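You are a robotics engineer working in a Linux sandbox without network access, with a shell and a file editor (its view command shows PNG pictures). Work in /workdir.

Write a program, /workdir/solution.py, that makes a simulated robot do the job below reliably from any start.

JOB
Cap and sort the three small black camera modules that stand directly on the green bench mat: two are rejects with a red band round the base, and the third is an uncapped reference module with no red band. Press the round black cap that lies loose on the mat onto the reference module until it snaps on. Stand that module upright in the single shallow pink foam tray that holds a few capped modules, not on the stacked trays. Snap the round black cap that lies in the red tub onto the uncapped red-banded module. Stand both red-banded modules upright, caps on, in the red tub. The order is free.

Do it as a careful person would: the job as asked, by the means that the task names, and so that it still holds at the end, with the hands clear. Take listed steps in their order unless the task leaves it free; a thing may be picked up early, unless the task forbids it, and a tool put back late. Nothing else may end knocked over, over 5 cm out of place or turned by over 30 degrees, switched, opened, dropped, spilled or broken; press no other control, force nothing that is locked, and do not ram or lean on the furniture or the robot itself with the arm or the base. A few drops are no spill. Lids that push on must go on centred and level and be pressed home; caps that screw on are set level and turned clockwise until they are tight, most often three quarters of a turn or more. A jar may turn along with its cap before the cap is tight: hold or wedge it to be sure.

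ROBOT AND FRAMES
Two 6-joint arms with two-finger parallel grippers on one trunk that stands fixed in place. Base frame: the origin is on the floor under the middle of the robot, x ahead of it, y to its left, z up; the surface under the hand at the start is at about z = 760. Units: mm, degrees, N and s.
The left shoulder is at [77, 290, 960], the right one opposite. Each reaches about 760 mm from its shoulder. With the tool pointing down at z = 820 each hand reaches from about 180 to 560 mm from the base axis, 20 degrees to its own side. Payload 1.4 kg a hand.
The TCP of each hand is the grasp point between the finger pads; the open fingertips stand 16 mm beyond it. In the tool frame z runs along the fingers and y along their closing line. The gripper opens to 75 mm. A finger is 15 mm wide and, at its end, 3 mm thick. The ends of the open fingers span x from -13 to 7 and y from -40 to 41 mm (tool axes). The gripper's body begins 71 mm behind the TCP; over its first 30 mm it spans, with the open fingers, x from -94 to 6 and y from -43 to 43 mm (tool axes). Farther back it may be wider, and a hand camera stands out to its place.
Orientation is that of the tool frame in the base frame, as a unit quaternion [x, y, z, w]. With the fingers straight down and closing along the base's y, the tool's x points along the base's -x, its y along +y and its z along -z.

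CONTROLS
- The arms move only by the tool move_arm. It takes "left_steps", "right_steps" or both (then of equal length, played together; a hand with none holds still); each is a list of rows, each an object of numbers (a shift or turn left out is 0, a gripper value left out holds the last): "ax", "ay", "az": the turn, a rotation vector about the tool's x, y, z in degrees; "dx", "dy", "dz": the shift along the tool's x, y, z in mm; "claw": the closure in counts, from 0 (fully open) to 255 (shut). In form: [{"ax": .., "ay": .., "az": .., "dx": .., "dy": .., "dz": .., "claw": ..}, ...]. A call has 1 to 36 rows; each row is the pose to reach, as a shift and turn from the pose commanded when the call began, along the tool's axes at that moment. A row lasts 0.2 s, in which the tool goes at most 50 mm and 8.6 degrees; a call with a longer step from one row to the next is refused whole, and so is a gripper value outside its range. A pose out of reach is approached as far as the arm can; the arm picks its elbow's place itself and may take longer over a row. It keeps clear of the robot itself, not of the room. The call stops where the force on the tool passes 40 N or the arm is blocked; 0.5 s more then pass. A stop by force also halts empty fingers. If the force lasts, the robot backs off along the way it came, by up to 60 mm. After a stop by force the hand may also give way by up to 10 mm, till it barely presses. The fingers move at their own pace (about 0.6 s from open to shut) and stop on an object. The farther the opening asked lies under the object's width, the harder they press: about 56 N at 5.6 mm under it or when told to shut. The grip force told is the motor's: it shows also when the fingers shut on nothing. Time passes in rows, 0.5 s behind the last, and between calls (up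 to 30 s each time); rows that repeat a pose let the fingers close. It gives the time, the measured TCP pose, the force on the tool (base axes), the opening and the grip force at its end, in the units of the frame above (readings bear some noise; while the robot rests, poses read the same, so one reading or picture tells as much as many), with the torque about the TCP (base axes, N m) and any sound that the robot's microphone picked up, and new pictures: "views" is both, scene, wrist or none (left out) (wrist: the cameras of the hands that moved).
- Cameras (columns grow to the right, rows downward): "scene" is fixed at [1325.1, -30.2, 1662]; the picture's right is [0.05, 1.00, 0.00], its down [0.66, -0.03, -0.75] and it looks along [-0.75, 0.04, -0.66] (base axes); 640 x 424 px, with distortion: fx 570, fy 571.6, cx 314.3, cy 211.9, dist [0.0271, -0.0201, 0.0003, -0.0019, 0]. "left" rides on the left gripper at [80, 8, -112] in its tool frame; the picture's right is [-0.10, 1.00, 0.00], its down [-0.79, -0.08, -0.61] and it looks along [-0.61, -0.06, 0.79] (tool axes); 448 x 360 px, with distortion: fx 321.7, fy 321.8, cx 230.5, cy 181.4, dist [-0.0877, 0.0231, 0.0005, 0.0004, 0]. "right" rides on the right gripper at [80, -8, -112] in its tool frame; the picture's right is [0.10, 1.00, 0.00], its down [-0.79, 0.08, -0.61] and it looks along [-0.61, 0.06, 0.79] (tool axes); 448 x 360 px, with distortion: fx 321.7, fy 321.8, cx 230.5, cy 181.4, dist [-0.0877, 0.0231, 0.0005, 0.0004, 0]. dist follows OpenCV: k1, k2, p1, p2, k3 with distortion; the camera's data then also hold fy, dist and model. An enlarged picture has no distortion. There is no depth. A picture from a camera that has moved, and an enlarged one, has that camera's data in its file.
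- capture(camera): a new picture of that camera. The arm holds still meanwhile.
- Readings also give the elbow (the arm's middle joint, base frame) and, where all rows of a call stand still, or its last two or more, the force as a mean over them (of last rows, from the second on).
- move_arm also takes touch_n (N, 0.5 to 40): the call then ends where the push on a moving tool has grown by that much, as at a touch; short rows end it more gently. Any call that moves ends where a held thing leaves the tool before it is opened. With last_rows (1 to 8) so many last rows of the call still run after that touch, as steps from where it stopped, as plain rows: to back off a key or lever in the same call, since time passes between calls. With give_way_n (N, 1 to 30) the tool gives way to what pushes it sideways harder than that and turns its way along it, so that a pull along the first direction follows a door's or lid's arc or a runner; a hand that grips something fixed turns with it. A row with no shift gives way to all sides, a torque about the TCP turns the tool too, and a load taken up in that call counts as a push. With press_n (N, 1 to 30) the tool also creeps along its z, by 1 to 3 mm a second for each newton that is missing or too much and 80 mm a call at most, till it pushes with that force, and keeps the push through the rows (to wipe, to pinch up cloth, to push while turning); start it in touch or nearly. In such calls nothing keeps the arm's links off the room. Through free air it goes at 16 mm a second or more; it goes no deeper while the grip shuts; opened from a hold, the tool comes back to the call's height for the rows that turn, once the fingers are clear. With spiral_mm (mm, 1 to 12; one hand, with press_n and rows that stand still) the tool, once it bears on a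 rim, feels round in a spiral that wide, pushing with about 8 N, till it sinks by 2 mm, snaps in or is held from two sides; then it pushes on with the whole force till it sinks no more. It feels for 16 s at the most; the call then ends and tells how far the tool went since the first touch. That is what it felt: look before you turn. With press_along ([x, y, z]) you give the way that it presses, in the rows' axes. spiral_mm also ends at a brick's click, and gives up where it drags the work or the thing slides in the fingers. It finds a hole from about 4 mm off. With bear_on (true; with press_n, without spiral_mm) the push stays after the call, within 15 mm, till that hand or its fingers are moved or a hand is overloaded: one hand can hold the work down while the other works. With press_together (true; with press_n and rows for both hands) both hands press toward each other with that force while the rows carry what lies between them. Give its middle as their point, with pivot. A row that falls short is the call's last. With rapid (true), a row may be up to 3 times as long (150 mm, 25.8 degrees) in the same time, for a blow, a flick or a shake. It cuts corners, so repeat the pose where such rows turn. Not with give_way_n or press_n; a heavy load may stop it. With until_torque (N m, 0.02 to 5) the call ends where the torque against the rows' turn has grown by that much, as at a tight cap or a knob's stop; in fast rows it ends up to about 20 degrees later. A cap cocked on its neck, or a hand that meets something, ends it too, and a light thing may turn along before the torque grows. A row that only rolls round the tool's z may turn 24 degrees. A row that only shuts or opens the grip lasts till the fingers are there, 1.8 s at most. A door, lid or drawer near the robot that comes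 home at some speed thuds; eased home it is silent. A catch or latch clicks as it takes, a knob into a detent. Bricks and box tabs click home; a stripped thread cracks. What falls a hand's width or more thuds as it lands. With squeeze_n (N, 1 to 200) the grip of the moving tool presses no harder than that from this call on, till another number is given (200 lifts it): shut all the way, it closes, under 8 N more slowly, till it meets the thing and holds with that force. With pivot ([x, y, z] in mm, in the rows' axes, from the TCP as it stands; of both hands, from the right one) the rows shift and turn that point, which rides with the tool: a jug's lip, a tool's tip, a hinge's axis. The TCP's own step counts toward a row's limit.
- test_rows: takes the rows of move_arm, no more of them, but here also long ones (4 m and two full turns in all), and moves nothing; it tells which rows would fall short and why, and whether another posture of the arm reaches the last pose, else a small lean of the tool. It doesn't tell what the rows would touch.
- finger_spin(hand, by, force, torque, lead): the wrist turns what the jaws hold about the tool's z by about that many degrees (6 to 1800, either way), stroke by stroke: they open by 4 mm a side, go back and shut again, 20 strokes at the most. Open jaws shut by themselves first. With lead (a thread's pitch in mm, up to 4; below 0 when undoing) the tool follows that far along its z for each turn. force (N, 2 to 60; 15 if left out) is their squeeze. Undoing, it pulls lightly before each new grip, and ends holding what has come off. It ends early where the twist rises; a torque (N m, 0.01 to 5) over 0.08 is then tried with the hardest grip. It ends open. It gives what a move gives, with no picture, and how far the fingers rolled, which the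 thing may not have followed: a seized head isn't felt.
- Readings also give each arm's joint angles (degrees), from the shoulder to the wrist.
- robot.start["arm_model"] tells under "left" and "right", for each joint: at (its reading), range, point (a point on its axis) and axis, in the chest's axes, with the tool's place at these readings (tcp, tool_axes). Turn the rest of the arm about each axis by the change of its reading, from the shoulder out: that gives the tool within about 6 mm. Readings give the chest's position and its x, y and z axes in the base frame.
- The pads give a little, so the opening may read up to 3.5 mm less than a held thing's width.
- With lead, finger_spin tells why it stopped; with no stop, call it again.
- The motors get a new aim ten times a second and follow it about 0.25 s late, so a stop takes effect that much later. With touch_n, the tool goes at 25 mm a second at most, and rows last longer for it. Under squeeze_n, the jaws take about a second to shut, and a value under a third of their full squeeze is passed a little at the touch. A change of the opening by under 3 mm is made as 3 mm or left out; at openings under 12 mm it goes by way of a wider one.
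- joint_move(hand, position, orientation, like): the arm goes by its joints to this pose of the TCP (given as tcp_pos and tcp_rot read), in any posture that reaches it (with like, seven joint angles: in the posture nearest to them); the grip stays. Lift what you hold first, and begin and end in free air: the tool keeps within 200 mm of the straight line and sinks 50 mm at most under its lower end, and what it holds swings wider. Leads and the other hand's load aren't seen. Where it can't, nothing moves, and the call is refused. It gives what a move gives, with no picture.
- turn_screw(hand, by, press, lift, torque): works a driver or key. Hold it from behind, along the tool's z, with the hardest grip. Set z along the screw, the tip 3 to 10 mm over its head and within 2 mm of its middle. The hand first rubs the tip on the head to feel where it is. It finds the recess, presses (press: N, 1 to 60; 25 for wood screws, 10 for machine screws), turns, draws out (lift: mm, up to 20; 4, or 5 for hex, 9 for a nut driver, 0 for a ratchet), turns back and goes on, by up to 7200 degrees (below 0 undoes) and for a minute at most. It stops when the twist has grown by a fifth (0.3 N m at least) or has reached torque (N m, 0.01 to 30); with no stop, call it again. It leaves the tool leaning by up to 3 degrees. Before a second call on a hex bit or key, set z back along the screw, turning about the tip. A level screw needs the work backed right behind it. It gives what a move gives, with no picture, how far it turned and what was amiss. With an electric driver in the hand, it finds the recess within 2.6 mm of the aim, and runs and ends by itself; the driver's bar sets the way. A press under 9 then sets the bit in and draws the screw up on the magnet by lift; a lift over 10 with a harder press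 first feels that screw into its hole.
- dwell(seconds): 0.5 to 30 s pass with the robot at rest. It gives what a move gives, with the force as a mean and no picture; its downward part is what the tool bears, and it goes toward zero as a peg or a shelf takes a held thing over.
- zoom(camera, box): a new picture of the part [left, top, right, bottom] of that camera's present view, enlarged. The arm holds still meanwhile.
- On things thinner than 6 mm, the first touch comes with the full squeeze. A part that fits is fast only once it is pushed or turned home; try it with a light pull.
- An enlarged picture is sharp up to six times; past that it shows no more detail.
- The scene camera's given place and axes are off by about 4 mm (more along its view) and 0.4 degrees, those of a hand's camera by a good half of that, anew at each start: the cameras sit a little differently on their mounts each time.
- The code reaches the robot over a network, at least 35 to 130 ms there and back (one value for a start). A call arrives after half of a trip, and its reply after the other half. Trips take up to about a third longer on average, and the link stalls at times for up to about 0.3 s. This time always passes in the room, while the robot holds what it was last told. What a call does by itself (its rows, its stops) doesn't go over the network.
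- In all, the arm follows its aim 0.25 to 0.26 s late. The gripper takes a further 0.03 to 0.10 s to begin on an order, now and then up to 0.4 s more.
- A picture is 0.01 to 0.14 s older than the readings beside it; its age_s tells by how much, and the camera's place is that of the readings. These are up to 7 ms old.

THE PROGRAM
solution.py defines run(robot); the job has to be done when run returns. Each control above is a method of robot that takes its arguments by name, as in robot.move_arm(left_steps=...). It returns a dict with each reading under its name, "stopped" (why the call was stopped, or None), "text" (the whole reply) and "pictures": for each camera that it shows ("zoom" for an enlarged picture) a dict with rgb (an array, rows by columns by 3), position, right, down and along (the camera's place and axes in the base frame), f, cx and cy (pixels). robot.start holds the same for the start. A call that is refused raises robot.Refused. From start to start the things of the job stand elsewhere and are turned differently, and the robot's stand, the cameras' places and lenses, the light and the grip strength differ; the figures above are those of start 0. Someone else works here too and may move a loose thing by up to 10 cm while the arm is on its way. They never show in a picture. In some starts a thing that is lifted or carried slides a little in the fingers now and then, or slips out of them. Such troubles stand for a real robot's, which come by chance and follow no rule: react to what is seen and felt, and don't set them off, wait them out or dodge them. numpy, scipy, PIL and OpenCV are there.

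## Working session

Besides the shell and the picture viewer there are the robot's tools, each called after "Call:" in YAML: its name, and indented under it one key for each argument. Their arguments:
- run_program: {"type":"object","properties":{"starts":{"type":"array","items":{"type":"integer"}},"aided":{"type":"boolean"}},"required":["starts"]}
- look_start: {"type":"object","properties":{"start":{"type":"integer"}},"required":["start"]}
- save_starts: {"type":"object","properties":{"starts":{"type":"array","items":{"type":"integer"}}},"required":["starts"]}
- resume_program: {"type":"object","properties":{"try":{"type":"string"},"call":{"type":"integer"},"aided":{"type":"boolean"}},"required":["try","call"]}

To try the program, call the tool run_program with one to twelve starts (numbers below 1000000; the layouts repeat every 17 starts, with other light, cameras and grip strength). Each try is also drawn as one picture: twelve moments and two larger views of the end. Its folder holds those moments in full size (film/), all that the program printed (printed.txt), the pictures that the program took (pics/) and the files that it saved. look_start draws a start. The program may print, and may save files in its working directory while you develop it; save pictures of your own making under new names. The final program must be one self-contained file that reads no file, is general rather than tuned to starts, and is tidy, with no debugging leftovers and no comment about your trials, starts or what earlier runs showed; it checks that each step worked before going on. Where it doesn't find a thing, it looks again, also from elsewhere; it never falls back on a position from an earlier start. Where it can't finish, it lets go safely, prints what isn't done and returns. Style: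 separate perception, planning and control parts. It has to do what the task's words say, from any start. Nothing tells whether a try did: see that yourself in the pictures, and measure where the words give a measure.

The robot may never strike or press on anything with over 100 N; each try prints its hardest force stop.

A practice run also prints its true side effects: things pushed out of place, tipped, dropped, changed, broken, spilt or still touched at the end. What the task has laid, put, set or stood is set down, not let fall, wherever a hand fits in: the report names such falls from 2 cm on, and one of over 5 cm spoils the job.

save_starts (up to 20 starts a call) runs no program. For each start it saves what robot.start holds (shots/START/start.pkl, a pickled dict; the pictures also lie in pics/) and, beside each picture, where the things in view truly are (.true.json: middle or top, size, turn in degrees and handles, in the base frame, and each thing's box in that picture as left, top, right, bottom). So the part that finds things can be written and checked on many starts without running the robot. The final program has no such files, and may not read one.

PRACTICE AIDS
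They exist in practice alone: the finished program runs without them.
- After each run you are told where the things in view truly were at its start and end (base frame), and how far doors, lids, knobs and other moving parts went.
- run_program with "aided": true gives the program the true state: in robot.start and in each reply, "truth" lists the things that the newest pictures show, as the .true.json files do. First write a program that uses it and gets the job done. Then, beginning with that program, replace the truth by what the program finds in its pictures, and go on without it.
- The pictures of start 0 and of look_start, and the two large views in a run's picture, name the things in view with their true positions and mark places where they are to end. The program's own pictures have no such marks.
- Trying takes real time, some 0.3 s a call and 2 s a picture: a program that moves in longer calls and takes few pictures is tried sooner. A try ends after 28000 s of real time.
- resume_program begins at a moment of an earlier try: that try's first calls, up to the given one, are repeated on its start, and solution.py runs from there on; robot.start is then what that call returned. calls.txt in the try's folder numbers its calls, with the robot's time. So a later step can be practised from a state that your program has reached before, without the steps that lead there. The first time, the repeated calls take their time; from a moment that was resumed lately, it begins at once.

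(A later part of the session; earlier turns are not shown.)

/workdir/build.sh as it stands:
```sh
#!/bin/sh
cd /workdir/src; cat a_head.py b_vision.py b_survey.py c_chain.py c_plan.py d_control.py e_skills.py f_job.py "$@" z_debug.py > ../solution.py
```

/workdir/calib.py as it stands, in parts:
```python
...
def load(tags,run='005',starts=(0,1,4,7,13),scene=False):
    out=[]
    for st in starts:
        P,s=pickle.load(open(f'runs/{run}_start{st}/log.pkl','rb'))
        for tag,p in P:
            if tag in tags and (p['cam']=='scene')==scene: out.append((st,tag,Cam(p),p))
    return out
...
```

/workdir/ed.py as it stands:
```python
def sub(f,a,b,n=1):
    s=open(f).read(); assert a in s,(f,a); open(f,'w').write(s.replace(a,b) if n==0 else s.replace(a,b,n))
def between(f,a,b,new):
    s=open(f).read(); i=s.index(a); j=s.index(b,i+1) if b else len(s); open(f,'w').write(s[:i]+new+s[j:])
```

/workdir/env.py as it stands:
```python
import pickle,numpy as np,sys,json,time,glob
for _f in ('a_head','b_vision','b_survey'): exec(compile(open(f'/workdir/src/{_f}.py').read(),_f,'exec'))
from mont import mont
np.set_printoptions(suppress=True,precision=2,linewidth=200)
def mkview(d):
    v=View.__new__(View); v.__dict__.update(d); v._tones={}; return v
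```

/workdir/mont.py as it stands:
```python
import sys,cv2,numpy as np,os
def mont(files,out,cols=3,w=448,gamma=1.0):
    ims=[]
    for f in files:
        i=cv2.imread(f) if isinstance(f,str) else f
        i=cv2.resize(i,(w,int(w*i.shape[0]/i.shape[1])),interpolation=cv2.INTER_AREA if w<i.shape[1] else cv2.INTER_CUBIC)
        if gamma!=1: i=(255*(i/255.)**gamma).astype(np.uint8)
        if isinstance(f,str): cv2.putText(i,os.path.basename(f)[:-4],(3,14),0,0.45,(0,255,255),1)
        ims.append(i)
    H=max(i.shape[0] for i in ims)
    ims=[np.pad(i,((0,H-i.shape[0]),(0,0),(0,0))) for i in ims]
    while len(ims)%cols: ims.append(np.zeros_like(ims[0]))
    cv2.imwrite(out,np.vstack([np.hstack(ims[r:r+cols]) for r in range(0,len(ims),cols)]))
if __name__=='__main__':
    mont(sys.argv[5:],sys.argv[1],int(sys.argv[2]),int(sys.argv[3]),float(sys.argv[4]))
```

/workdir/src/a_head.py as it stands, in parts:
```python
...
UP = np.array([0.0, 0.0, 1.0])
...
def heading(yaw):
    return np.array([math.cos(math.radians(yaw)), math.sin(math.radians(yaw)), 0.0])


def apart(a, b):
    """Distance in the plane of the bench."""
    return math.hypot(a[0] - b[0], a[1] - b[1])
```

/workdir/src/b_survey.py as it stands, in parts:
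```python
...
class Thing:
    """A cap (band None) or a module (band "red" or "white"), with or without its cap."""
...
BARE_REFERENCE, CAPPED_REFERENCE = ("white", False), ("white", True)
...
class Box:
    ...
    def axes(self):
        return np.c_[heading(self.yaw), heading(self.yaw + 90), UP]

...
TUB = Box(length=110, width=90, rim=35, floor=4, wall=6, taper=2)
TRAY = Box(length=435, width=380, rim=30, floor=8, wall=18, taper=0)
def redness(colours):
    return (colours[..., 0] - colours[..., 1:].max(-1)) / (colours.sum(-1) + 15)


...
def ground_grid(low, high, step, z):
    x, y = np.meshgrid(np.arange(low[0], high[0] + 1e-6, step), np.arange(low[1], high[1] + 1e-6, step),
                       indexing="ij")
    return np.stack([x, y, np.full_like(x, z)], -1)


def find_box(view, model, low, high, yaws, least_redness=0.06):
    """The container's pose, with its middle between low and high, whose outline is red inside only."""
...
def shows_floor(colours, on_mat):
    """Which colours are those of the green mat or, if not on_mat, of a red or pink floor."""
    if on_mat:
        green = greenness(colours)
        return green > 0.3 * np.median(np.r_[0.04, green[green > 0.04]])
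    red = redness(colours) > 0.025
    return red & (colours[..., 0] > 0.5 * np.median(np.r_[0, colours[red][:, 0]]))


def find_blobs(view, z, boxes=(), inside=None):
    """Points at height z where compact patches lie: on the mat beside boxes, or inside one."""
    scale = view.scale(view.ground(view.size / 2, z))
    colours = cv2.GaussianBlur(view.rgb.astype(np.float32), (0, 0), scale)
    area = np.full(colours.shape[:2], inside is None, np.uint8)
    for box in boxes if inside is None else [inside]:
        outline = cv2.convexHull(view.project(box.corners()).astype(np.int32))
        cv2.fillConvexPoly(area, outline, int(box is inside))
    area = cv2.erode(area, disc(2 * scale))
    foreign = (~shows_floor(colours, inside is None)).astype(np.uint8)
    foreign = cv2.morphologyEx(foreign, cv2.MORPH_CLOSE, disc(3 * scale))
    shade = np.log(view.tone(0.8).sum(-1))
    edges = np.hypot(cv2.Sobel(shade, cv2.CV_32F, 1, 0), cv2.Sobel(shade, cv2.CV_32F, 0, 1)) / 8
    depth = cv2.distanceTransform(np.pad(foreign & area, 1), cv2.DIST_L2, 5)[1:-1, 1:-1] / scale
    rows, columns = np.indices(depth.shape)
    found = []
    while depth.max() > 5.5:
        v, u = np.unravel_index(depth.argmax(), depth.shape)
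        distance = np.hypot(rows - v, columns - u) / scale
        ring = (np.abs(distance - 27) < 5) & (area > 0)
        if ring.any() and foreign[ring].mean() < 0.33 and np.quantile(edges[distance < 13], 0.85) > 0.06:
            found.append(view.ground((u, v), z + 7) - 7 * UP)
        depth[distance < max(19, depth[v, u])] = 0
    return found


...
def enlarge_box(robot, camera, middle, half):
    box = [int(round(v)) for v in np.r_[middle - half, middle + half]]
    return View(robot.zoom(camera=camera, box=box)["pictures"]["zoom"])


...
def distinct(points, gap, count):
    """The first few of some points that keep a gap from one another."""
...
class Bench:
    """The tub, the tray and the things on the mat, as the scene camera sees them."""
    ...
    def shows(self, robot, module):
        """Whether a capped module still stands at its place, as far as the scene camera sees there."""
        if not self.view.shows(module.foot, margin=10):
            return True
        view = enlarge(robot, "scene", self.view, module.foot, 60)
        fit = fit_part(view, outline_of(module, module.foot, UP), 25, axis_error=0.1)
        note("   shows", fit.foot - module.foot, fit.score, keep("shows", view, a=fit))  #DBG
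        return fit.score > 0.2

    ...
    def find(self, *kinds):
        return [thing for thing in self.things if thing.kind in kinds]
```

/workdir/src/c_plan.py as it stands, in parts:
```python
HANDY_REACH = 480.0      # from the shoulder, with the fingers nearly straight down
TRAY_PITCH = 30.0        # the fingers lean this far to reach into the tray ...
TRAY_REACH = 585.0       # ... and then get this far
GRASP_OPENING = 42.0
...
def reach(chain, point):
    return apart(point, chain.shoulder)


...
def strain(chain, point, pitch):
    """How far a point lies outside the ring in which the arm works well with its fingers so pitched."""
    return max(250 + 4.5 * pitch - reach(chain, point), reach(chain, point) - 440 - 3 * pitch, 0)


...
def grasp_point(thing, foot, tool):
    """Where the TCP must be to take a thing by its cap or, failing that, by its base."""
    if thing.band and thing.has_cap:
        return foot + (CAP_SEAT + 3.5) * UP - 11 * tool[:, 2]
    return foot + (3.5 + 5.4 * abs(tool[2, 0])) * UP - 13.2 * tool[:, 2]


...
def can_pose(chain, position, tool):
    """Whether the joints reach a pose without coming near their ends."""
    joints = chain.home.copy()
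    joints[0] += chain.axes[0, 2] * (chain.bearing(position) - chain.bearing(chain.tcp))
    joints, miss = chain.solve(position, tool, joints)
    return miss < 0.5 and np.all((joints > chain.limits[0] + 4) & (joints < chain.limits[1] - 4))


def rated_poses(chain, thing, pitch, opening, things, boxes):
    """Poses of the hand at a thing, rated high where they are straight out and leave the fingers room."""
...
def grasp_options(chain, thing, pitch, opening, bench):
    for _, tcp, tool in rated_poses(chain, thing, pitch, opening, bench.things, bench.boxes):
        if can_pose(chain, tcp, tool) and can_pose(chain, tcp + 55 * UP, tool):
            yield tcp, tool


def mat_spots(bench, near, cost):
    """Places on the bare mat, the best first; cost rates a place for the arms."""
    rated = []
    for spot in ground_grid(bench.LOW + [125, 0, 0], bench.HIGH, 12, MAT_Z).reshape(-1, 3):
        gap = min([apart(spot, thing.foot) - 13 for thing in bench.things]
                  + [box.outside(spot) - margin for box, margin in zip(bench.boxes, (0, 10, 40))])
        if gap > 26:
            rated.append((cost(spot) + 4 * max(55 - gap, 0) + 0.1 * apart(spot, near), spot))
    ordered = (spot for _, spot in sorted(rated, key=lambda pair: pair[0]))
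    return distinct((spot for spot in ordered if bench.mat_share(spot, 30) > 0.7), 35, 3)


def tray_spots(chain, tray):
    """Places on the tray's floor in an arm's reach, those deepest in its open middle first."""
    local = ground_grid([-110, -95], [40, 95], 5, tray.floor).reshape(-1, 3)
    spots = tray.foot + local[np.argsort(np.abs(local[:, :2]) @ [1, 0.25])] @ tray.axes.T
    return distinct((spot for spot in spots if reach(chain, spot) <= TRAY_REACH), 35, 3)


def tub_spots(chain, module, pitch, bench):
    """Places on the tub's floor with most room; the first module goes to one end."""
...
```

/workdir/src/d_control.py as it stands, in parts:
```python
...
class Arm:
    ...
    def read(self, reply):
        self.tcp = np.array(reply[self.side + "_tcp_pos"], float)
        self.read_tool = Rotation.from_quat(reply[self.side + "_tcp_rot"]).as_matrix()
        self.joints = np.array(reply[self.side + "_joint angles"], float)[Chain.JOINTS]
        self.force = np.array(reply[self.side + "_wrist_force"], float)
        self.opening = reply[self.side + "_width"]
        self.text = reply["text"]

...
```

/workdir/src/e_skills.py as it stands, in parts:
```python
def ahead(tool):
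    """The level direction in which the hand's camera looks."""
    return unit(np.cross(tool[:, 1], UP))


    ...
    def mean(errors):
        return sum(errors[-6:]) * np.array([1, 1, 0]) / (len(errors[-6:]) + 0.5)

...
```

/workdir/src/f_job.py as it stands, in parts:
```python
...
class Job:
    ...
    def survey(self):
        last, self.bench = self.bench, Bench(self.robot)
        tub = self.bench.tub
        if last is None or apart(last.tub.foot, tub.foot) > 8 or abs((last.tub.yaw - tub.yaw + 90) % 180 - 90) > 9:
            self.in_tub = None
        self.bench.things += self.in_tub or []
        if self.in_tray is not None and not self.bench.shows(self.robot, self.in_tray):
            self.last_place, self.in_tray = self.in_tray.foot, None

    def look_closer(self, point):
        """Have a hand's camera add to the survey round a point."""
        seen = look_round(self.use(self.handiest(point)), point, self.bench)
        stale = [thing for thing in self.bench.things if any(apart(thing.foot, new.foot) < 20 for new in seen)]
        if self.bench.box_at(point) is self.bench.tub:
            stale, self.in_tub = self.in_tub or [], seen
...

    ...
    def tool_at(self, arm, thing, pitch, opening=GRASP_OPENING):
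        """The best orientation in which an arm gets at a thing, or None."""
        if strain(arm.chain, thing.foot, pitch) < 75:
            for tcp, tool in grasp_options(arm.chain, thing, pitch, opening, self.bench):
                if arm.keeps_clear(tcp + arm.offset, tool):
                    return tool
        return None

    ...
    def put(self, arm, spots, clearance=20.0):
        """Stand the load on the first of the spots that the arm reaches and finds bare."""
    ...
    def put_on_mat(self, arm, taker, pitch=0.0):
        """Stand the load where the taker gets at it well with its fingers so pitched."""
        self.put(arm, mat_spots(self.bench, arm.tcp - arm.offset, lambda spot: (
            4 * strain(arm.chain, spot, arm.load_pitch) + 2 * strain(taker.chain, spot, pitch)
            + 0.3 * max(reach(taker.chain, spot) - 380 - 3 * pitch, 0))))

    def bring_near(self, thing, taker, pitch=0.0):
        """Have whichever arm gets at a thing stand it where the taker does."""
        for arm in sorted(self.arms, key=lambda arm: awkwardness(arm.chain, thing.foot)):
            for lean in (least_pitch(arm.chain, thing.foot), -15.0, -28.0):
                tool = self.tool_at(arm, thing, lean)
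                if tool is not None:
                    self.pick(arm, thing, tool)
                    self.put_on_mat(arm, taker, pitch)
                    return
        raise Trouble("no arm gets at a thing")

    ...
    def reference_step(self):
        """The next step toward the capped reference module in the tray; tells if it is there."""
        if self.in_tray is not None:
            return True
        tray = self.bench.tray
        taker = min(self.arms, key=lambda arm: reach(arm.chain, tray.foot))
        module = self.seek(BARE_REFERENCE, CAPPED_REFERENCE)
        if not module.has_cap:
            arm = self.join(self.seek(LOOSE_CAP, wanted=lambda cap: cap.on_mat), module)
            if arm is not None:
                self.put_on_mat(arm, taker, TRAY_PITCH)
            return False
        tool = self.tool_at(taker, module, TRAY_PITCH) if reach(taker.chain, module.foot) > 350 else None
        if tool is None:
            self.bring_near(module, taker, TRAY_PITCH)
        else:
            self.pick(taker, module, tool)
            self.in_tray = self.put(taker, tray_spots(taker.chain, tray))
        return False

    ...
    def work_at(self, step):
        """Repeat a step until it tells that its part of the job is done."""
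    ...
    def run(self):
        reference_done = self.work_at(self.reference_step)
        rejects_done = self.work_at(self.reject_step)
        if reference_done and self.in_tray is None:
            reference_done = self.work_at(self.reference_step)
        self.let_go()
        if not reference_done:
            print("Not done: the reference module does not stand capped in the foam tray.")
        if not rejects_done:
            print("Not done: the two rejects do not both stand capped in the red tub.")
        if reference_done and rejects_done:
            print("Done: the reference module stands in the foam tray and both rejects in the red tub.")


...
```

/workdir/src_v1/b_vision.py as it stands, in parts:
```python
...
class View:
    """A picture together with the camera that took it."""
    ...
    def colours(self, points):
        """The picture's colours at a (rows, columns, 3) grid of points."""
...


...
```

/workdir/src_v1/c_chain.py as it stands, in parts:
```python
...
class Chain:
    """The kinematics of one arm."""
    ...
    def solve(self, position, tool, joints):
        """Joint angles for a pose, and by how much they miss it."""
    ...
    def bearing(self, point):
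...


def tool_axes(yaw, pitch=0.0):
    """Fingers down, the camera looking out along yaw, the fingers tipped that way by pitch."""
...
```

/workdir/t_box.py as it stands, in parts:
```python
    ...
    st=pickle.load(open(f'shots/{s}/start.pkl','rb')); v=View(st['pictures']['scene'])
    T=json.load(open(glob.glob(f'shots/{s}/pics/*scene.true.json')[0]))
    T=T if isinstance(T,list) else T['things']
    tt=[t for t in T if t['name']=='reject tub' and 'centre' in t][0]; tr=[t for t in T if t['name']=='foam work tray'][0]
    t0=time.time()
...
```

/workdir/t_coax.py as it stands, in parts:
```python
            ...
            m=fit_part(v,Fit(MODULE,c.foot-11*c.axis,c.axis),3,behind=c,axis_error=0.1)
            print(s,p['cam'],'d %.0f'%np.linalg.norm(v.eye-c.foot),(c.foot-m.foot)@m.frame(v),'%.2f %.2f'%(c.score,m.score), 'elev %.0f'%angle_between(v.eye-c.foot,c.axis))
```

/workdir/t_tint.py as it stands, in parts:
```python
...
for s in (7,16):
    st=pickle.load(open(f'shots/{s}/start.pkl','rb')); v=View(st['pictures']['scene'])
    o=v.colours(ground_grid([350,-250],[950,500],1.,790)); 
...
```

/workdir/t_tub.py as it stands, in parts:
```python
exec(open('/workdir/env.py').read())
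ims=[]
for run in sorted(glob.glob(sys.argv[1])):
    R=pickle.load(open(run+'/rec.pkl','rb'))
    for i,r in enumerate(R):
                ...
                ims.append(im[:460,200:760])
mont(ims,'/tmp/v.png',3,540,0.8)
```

```bash
cd /workdir && python - <<'E'
from ed import *
f='src/f_job.py'
sub(f,'''        if self.in_tray is not None and not self.bench.shows(self.robot, self.in_tray):
            self.last_place, self.in_tray = self.in_tray.foot, None
''','')
sub(f,'''        if self.in_tray is not None:
            return True
''','''        if self.in_tray is not None:
            if self.bench.shows(self.robot, self.in_tray):
                return True
            self.look_closer(self.in_tray.foot)
            if any(apart(seen.foot, self.in_tray.foot) < 30 for seen in self.bench.find(CAPPED_REFERENCE)):
                return True
            self.last_place, self.in_tray = self.in_tray.foot, None
''')
sub(f,'''        if reference_done and self.in_tray is None:
            reference_done = self.work_at(self.reference_step)
''','''        reference_done = reference_done and self.work_at(self.reference_step)
''')
f='src/b_survey.py'
sub(f,'''        if not self.view.shows(module.foot, margin=10):
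            return True
''','''        if not self.view.shows(module.foot, margin=10):
            return False
''')
sub(f,"Whether a capped module still stands at its place, as far as the scene camera sees there.","Whether the scene camera sees a capped module at its place.")
E
./build.sh
cat > t_blob.py <<'E'
exec(open('env.py').read())
for run in sys.argv[1:]:
  R=pickle.load(open(run+'/rec.pkl','rb')); out=[]; n=0
  for i,r in enumerate(R):
    if r[0]=='view' and r[1]=='scene':
        if out: print(run,out)
        n+=1; out=[]
        if n>2: break
        v=mkview(r[2])
        tub=find_box(v,TUB,Bench.LOW,Bench.HIGH,np.arange(0,180,15),0.27); tray=find_box(v,TRAY,Bench.LOW+[350,120,0],Bench.HIGH+[340,0,0],np.arange(-18,19,3))
    if r[0]=='view' and r[1]=='tile':
        t=mkview(r[2]); out+=[(i,*p[:2].round().astype(int).tolist()) for p in find_blobs(t,760,(tub,tray))]
E
python t_blob.py runs/012_start{0,1,4,7,13}
cat > t_in.py <<'E'
exec(open('/workdir/env.py').read())
ims=[]
for run,i in (('runs/012_start0',231),('runs/012_start13',157),('runs/012_start4',257),('runs/012_start7',204)):
    r=pickle.load(open(run+'/rec.pkl','rb'))[i]; v=mkview(r[2]); c=r[3]['box']; foot=c[:4].mean(0); d=c[4]-c[7]; yaw=math.degrees(math.atan2(d[1],d[0]))
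    b=replace(TUB,foot=foot,yaw=yaw); print([(p-foot).round() for p in find_blobs(v,foot[2]+4,(),b)])
    col=cv2.GaussianBlur(v.rgb.astype(np.float32),(0,0),1.7); m=shows_floor(col,False)
    ims+=[np.dstack([m*255]*3).astype(np.uint8)]
mont(ims,'/tmp/v.png',4,400,1)
E
python t_in.py
cat > t_plan.py <<'E'
exec(open('/workdir/env.py').read())
for _f in ('c_chain','c_plan'): exec(compile(open(f'/workdir/src/{_f}.py').read(),_f,'exec'))
for s in range(17):
    st=pickle.load(open(f'shots/{s}/start.pkl','rb')); v=View(st['pictures']['scene'])
    b=Bench.__new__(Bench); b.view=v; b.things=[]
    b.tub=find_box(v,TUB,Bench.LOW,Bench.HIGH,np.arange(0,180,15),0.27); b.tray=find_box(v,TRAY,Bench.LOW+[350,120,0],Bench.HIGH+[340,0,0],np.arange(-18,19,3))
    T=json.load(open(glob.glob(f'shots/{s}/pics/*scene.true.json')[0]))['things']; tr=[t for t in T if t['name']=='foam work tray'][0]['top']
    L,R=Chain(st,'left'),Chain(st,'right'); m=Thing(np.zeros(3),'white'); out=[]
    t0=time.time()
    for sp in tray_spots(L,b.tray):
        o=next(grasp_options(L,replace(m,foot=sp),30,35,b),None); out.append(((sp-tr)[:2].round().astype(int).tolist(),o is not None))
    sp=tub_spots(R,m,0,b); b.things=[replace(m,foot=sp[0])]; sp2=tub_spots(R,m,0,b); o2=[]
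    for x in (sp[0],sp2[0]):
        r=rated_poses(R,replace(m,foot=x),0,35,b.things,b.boxes)[0]; o2.append((((x-b.tub.foot)@b.tub.axes)[:2].round().astype(int).tolist(),round(float(r[0]),1),round(math.degrees(math.atan2(*ahead(r[2])[1::-1]))-R.bearing(x)) if 'ahead' in globals() else round(math.degrees(math.atan2(-r[2][1,0],-r[2][0,0]))-R.bearing(x))))
    print(s,'%.2f %.2f'%(b.tub.score,b.tray.score),out,round(b.tub.yaw),o2,'%.1f'%(time.time()-t0))
E
python t_plan.py
```

```text
runs/012_start0 [(3, 302, -108), (3, 383, -82), (3, 545, -363), (3, 129, 69), (3, 127, 17), (6, 435, 351), (6, 364, 141), (6, 273, 76), (6, 384, -84), (6, 409, 362), (6, 485, 345), (9, 128, -307), (9, 129, -281), (9, 128, -259), (9, 130, -237), (9, 131, -215)]
runs/012_start0 [(61, 302, -108), (61, 326, 13), (61, 384, -82), (61, 544, -363), (61, 129, 69), (61, 125, 14), (65, 435, 351), (65, 326, 12), (65, 129, 413), (65, 384, -82), (65, 409, 362), (65, 485, 345), (66, 127, -316), (66, 128, -294), (66, 129, -268), (66, 129, -247), (66, 130, -225), (66, 130, -203)]
runs/012_start1 [(3, 294, -101), (3, 380, -53), (3, 124, -358), (3, 126, -384), (6, 351, 150), (6, 269, 86), (6, 378, -46), (6, 122, 46), (10, 352, 150), (11, 299, -101), (11, 379, -55), (11, 268, 83)]
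runs/012_start1 [(42, 294, -101), (42, 380, -53), (42, 123, -357), (42, 126, -384), (45, 325, 120), (45, 269, 86), (45, 378, -46), (45, 122, 47), (49, 325, 120), (50, 299, -101), (50, 379, -55), (50, 268, 83)]
runs/012_start4 [(3, 302, -102), (3, 321, 37), (3, 558, -108), (3, 364, 142), (3, 590, -89), (3, 238, -4), (8, 302, -103), (8, 321, 37), (8, 244, -11), (8, 130, -74), (9, 365, 143), (9, 321, 34), (9, 238, -5), (10, 302, -102), (10, 321, 38), (10, 244, -11), (11, 302, -103), (11, 244, -11), (11, 320, 34), (11, 551, -252), (11, 127, -76)]
runs/012_start4 [(71, 302, -102), (71, 321, 37), (71, 255, -29), (71, 558, -108), (71, 590, -89), (75, 302, -103), (75, 321, 37), (75, 255, -29), (75, 130, -74), (76, 255, -29), (76, 320, 35), (77, 302, -102), (77, 321, 37), (77, 255, -29), (77, 123, -84), (78, 302, -103), (78, 255, -29), (78, 320, 34), (78, 551, -252), (78, 128, -77)]
runs/012_start7 [(3, 306, -39), (3, 287, -116), (3, 552, -236), (3, 311, 35), (3, 355, 143), (8, 357, 150), (8, 311, 35), (8, 311, -33), (9, 613, -641), (10, 358, 149), (11, 305, -39), (11, 287, -116), (11, 355, 145), (11, 310, 35)]
runs/012_start7 [(58, 330, 14), (58, 305, -40), (58, 286, -116), (62, 330, 14), (62, 311, -33), (63, 613, -641), (65, 305, -39), (65, 330, 14), (65, 287, -116)]
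runs/012_start13 [(3, 298, -93), (3, 307, -141), (3, 124, -97), (3, 546, -225), (3, 124, -74), (3, 544, -200), (3, 544, -243), (3, 545, -175), (3, 546, -141), (3, 546, -158), (3, 544, -260), (6, 428, 372), (6, 357, 158), (6, 267, 96)]
runs/012_start13 [(56, 298, -93), (56, 328, 26), (56, 307, -141), (56, 546, -197), (56, 546, -225), (56, 124, -96), (56, 124, -73), (56, 544, -243), (56, 544, -260), (60, 428, 372), (60, 329, 27)]
[array([33., -5.,  4.]), array([-19.,   5.,   4.])]
[array([  2., -17.,   4.])]
[array([15., 30.,  4.])]
[array([39., 22.,  4.]), array([-18.,  -4.,   4.]), array([33., 38.,  4.])]
0 0.56 0.55 [([-30, 33], True), ([-20, 73], True), ([-45, -7], True)] 8 [([-24, 0], 12.2, -15), ([13, 0], 8.2, 0)] 0.0
1 0.65 0.59 [([-56, 88], True), ([-64, 53], True), ([-77, 12], True)] 120 [([24, 0], 9.2, -75), ([-13, 0], 6.3, -38)] 0.0
2 0.81 0.53 [([-17, 80], True), ([-30, 39], True), ([-44, 4], True)] 5 [([-24, 0], 12.6, 8), ([13, 0], 8.2, 0)] 0.0
3 0.87 0.74 [] -3 [([-24, 0], 12.6, -8), ([13, 0], 8.2, 0)] 0.0
4 0.77 0.37 [([18, 2], True), ([29, 46], True), ([31, 81], True)] 53 [([-24, 0], 10.6, 38), ([13, 0], 7.8, 8)] 0.0
5 0.54 0.53 [([-72, 24], True), ([-60, 73], True), ([-84, -11], True)] 124 [([24, 0], 8.8, -75), ([-13, 14], 6.1, 0)] 0.0
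6 0.84 0.44 [([-22, 66], True), ([-32, 31], True), ([-17, 101], True)] 7 [([-24, 0], 12.2, -15), ([13, 0], 8.2, 0)] 0.0
7 0.55 0.42 [([-25, 50], True), ([-35, 15], True), ([-19, 85], True)] 20 [([-24, 0], 12.6, 8), ([13, 0], 8.2, 0)] 0.0
8 0.65 0.52 [([-72, 60], True), ([-67, 95], True)] 149 [([24, 0], 11.1, -38), ([-13, 0], 8.0, 0)] 0.0
9 0.67 0.56 [([-26, 96], True), ([-42, 50], True), ([-56, 16], True)] 32 [([-24, 0], 12.0, 15), ([13, 0], 8.2, 0)] 0.0
10 0.82 0.53 [([-41, 19], True), ([-34, 54], True), ([-52, -16], True)] 147 [([24, 0], 10.8, -45), ([-13, 0], 7.5, -15)] 0.0
11 0.65 0.52 [([-30, 33], True), ([-20, 73], True), ([-46, -2], True)] 8 [([-24, 0], 12.6, -8), ([13, 0], 8.2, 0)] 0.0
12 0.70 0.49 [([-25, -1], True), ([-14, 48], True), ([-9, 88], True)] 117 [([24, 0], 8.5, -90), ([-24, 0], 5.9, 90)] 0.0
13 0.56 0.54 [([-26, 49], True), ([-16, 89], True), ([-35, 14], True)] 97 [([-24, 0], 8.5, 90), ([13, 14], 5.9, -22)] 0.0
14 0.72 0.43 [([-23, 58], True), ([-33, 23], True), ([-18, 93], True)] 62 [([-24, 0], 10.4, 52), ([13, 0], 7.1, 22)] 0.0
15 0.89 0.63 [([-55, 15], True), ([-50, 50], True), ([-46, 85], True)] 140 [([24, 0], 9.1, -75), ([-13, 0], 6.3, -38)] 0.0
16 0.78 0.42 [([-23, 58], True), ([-33, 23], True), ([-18, 93], True)] 1 [([-24, 0], 12.2, -15), ([13, 0], 8.2, 0)] 0.1
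```

View /tmp/v.png

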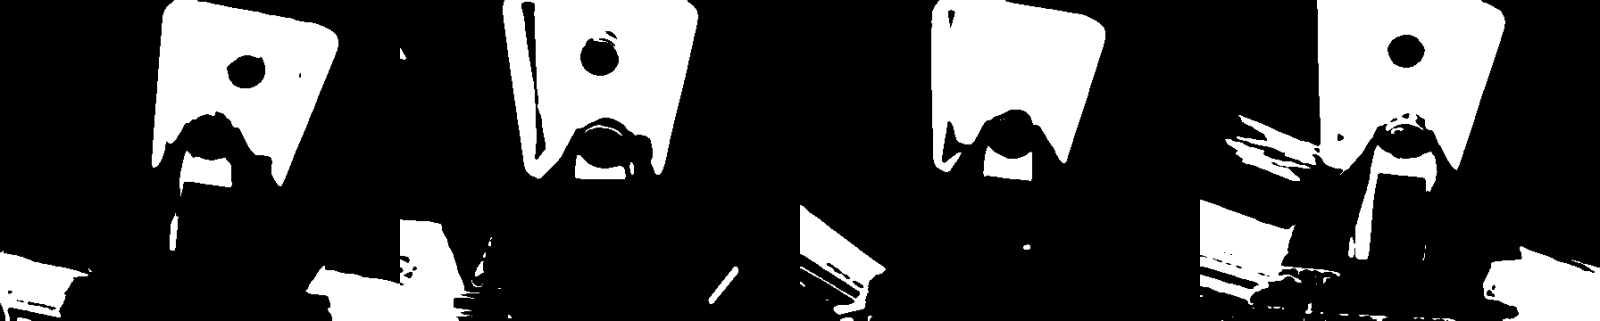

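```bash
cd /workdir && cat > t_reach.py <<'E'
exec(open('/workdir/env.py').read())
for _f in ('c_chain','c_plan'): exec(compile(open(f'/workdir/src/{_f}.py').read(),_f,'exec'))
st=pickle.load(open('shots/3/start.pkl','rb')); L=Chain(st,'left'); print(L.limits,L.shoulder)
m=Thing(np.zeros(3),'white')
for p in (25,30,35,40,45):
    out=[]
    for r in range(540,680,10):
        sp=np.r_[(L.shoulder+r*heading(-15))[:2],768]; tool=tool_axes(-15,p); tcp=grasp_point(m,sp,tool)
        j=L.home.copy(); j[0]+=L.axes[0,2]*(L.bearing(tcp)-L.bearing(L.tcp)); j,miss=L.solve(tcp,tool,j)
        if miss<0.5: out.append((r,int(j[2]),int(can_pose(L,tcp,tool))+int(can_pose(L,tcp+55*UP,tool))))
    print(p,out)
for s in range(17):
    st=pickle.load(open(f'shots/{s}/start.pkl','rb')); L=Chain(st,'left')
    T=json.load(open(glob.glob(f'shots/{s}/pics/*scene.true.json')[0]))['things']; tr=[t for t in T if t['name']=='foam work tray'][0]
    print(s,tr['top'][:2],tr['yaw'],round(reach(L,tr['top'])),end=' | ')
E
python t_reach.py; grep -h "down at" runs/012_start*/dbg.txt | head -0; for s in 0 4 7 13; do grep -B3 "down at" runs/012_start$s/dbg.txt | grep -A1 "mv l.*\[6[0-9][0-9]" | tail -2| cut -c1-150; done
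```

```text
[[-148.  -88.    2.  -88.    2. -118.]
 [ 173.  118.  175.   88.  178.  118.]] [ 59.96 299.89 919.2 ]
25 [(540, 68, 2), (550, 63, 2), (560, 57, 2), (570, 51, 2), (580, 43, 2), (590, 33, 1)]
30 [(540, 78, 2), (550, 73, 2), (560, 69, 2), (570, 64, 2), (580, 59, 2), (590, 52, 2), (600, 45, 2), (610, 36, 2), (620, 15, 1)]
35 [(540, 86, 2), (550, 82, 2), (560, 78, 2), (570, 74, 2), (580, 70, 2), (590, 65, 2), (600, 59, 2), (610, 53, 2), (620, 46, 2), (630, 37, 2), (640, 22, 1)]
40 [(540, 94, 2), (550, 90, 2), (560, 87, 2), (570, 83, 2), (580, 79, 2), (590, 75, 2), (600, 70, 2), (610, 65, 2), (620, 60, 2), (630, 54, 2), (640, 47, 2), (650, 38, 2), (660, 24, 1)]
45 [(540, 100, 2), (550, 97, 2), (560, 94, 2), (570, 90, 2), (580, 86, 2), (590, 83, 2), (600, 79, 2), (610, 74, 2), (620, 70, 2), (630, 65, 2), (640, 60, 2), (650, 54, 2), (660, 47, 2), (670, 38, 2)]
0 [650.0, 99.0] -90.0 623 | 1 [692.0, 108.0] 93.0 661 | 2 [641.0, 67.0] -87.0 626 | 3 [700.0, 49.0] -90.0 687 | 4 [601.0, 127.0] -92.0 568 | 5 [694.0, 113.0] -93.0 661 | 6 [650.0, 99.0] -90.0 623 | 7 [650.0, 99.0] -90.0 623 | 8 [700.0, 99.0] -90.0 671 | 9 [650.0, 49.0] -90.0 641 | 10 [665.0, 129.0] -92.0 629 | 11 [650.0, 99.0] -90.0 623 | 12 [650.0, 149.0] -90.0 609 | 13 [650.0, 99.0] -90.0 623 | 14 [650.0, 99.0] -90.0 623 | 15 [689.0, 176.0] 91.0 641 | 16 [650.0, 99.0] -90.0 623 |     mv l 96.5 [615.  139.1 779.7] err [ 2.1 -0.5 11. ] [-0.2 -0.7  0. ] F [-1.3  0.2  3.7] w 24.3
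   down at [ 2.38 -0.54 -1.95] [-0.69  0.17]
    mv l 105.1 [608.8 122.1 785.1] err [ 3.9 -0.9 10.6] [-0.3 -1.2  0.1] F [-8.4  2.1  2.8] w 25.1
   down at [ 4.33 -0.98 -2.24] [-1.17  0.33]
    mv l 77.8 [622.7 147.2 785.8] err [ 1.5 -1.   8.7] [-0.1 -0.4 -0.3] F [ 4.2 -0.5  5.5] w 24.1
   down at [ 1.6  -1.11 -1.22] [-0.4   0.09]
    mv l 84.1 [624.7 141.2 782.7] err [ 2.2 -1.1  9.7] [-0.1 -0.5 -0.2] F [ 9.8 -2.7  3.9] w 24.7
   down at [ 2.38 -1.16 -0.22] [-0.52  0.06]
```

```bash
cd /workdir && ls runs/012_start13/film; python - <<'E'
import cv2,glob
from mont import mont
fs=sorted(glob.glob('runs/012_start13/film/*.png'))
print(len(fs),cv2.imread(fs[0]).shape)
E
grep -n "" runs/012_start13/calls.txt | sed -n '75,100p' | cut -c1-110
```

```text
00_0s.png
01_17s.png
02_35s.png
03_51s.png
04_68s.png
05_85s.png
06_94s.png
07_117s.png
08_139s.png
09_166s.png
10_185s.png
11_202s.png
12 (400, 640, 3)
75:75 75.2 s zoom
76:76 76.5 s move_arm
77:77 79.8 s move_arm
78:78 79.9 s zoom
79:79 80.0 s zoom
80:80 81.9 s move_arm
81:81 82.0 s zoom
82:82 84.1 s move_arm
83:83 85.0 s move_arm
84:84 87.2 s move_arm
85:85 88.5 s move_arm
86:86 88.7 s zoom
87:87 93.5 s move_arm
88:88 93.6 s capture
89:89 95.6 s zoom
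90:90 95.9 s zoom
91:91 96.3 s zoom
92:92 96.7 s zoom
93:93 96.9 s zoom
94:94 101.8 s move_arm
95:95 102.0 s zoom
96:96 103.4 s move_arm
97:97 105.0 s move_arm
98:98 105.2 s zoom
99:99 105.4 s zoom
100:100 107.6 s move_arm
```

View /workdir/runs/012_start13/film/05_85s.png

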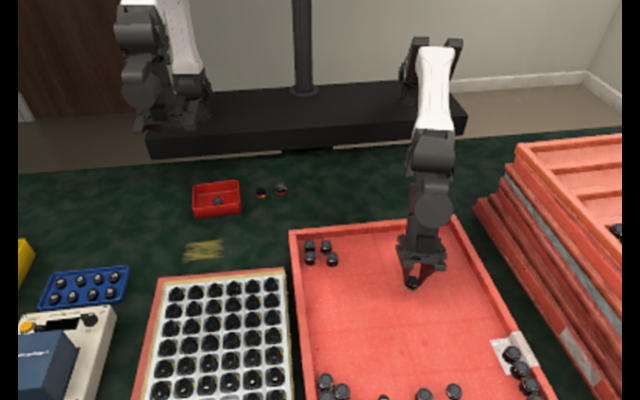

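```bash
cd /workdir && python - <<'E'
from ed import *
f='src/c_plan.py'
sub(f,'TRAY_PITCH = 30.0 ','TRAY_PITCH = 34.0 ')
sub(f,'TRAY_REACH = 585.0','TRAY_REACH = 608.0')
between(f,'''    local = ground_grid([-110''','''    return distinct((spot for spot in spots if reach''','''    local = ground_grid([-140, -110], [40, 110], 5, tray.floor).reshape(-1, 3)
    x, y = np.abs(local[:, :2]).T
    spots = tray.foot + local[np.argsort(np.maximum(x + 15, y) + 0.2 * (x + y))] @ tray.axes.T
''')
sub(f,"> 0.7), 35, 3)","> 0.7), 30, 6)")
f='src/b_survey.py'
between(f,'''    red = redness(colours) > 0.025''','''def find_blobs''','''    red = redness(colours)
    bright = colours[..., 0] > 0.5 * np.median(np.r_[0, colours[red > 0.025][:, 0]])
    return red > np.where(bright, 0.025, 0.4)


''')
f='src/f_job.py'
between(f,'''        self.put(arm, mat_spots(''','''    def bring_near''','''        spots = mat_spots(self.bench, arm.tcp - arm.offset, lambda spot: (
            4 * strain(arm.chain, spot, arm.load_pitch) + 2 * strain(taker.chain, spot, pitch)
            + 0.3 * max(reach(taker.chain, spot) - 380 - 3 * pitch, 0)))
        spots.sort(key=lambda spot: self.tool_at(taker, replace(arm.load, foot=spot), pitch) is None)
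        self.put(arm, spots)

''')
sub(f,'strain(arm.chain, thing.foot, pitch) < 75','strain(arm.chain, thing.foot, pitch) < 85')
E
./build.sh; sed -i 's/,30,35,b)/,34,35,b)/' t_plan.py; python t_plan.py | cut -c1-90; python t_in.py
```

```text
0 0.56 0.55 [([-5, 38], True), ([-15, 3], True), ([-31, -32], True)] 8 [([-24, 0], 12.2, -
1 0.65 0.59 [([-52, 13], True), ([-65, -23], True), ([-74, 42], True)] 120 [([24, 0], 9.2,
2 0.81 0.53 [([-10, 25], True), ([-28, -6], True), ([-1, 61], True)] 5 [([-24, 0], 12.6, 8
3 0.87 0.74 [([-57, 82], True), ([-72, 37], True), ([-87, 2], True)] -3 [([-24, 0], 12.6, 
4 0.77 0.37 [([28, -8], True), ([24, 27], True), ([21, -43], True)] 53 [([-24, 0], 10.6, 3
5 0.54 0.53 [([-41, 52], True), ([-53, 8], True), ([-69, -26], True)] 124 [([24, 0], 8.8, 
6 0.84 0.44 [([-2, 51], True), ([-12, 16], True), ([-26, -19], True)] 7 [([-24, 0], 12.2, 
7 0.55 0.42 [([-10, 20], True), ([-26, -15], True), ([-5, 55], True)] 20 [([-24, 0], 12.6,
8 0.65 0.52 [([-42, 95], True), ([-52, 45], True), ([-67, 0], True)] 149 [([24, 0], 11.1, 
9 0.67 0.56 [([-12, 66], True), ([-26, 26], True), ([-42, -10], True)] 32 [([-24, 0], 12.0
10 0.82 0.53 [([-10, 48], True), ([-21, 3], True), ([-32, -32], True)] 147 [([24, 0], 10.8
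11 0.65 0.52 [([-5, 38], True), ([-15, 3], True), ([-31, -32], True)] 8 [([-24, 0], 12.6, 
12 0.70 0.49 [([5, 28], True), ([-6, -7], True), ([-16, -42], True)] 117 [([24, 0], 8.5, -
13 0.56 0.54 [([-6, 34], True), ([-20, -1], True), ([-1, 69], True)] 97 [([-24, 0], 8.5, 9
14 0.72 0.43 [([-3, 43], True), ([-18, 3], True), ([2, 78], True)] 62 [([-24, 0], 10.4, 52
15 0.89 0.63 [([-34, 0], True), ([-30, 35], True), ([-44, -35], True)] 140 [([24, 0], 9.1,
16 0.78 0.42 [([-3, 43], True), ([-13, 8], True), ([2, 78], True)] 1 [([-24, 0], 12.2, -15
[array([33., -5.,  4.]), array([-19.,   5.,   4.])]
[array([-11.,  43.,   4.]), array([  2., -17.,   4.])]
[array([15., 29.,  4.])]
[array([39., 22.,  4.]), array([-18.,  -4.,   4.]), array([33., 38.,  4.])]
```

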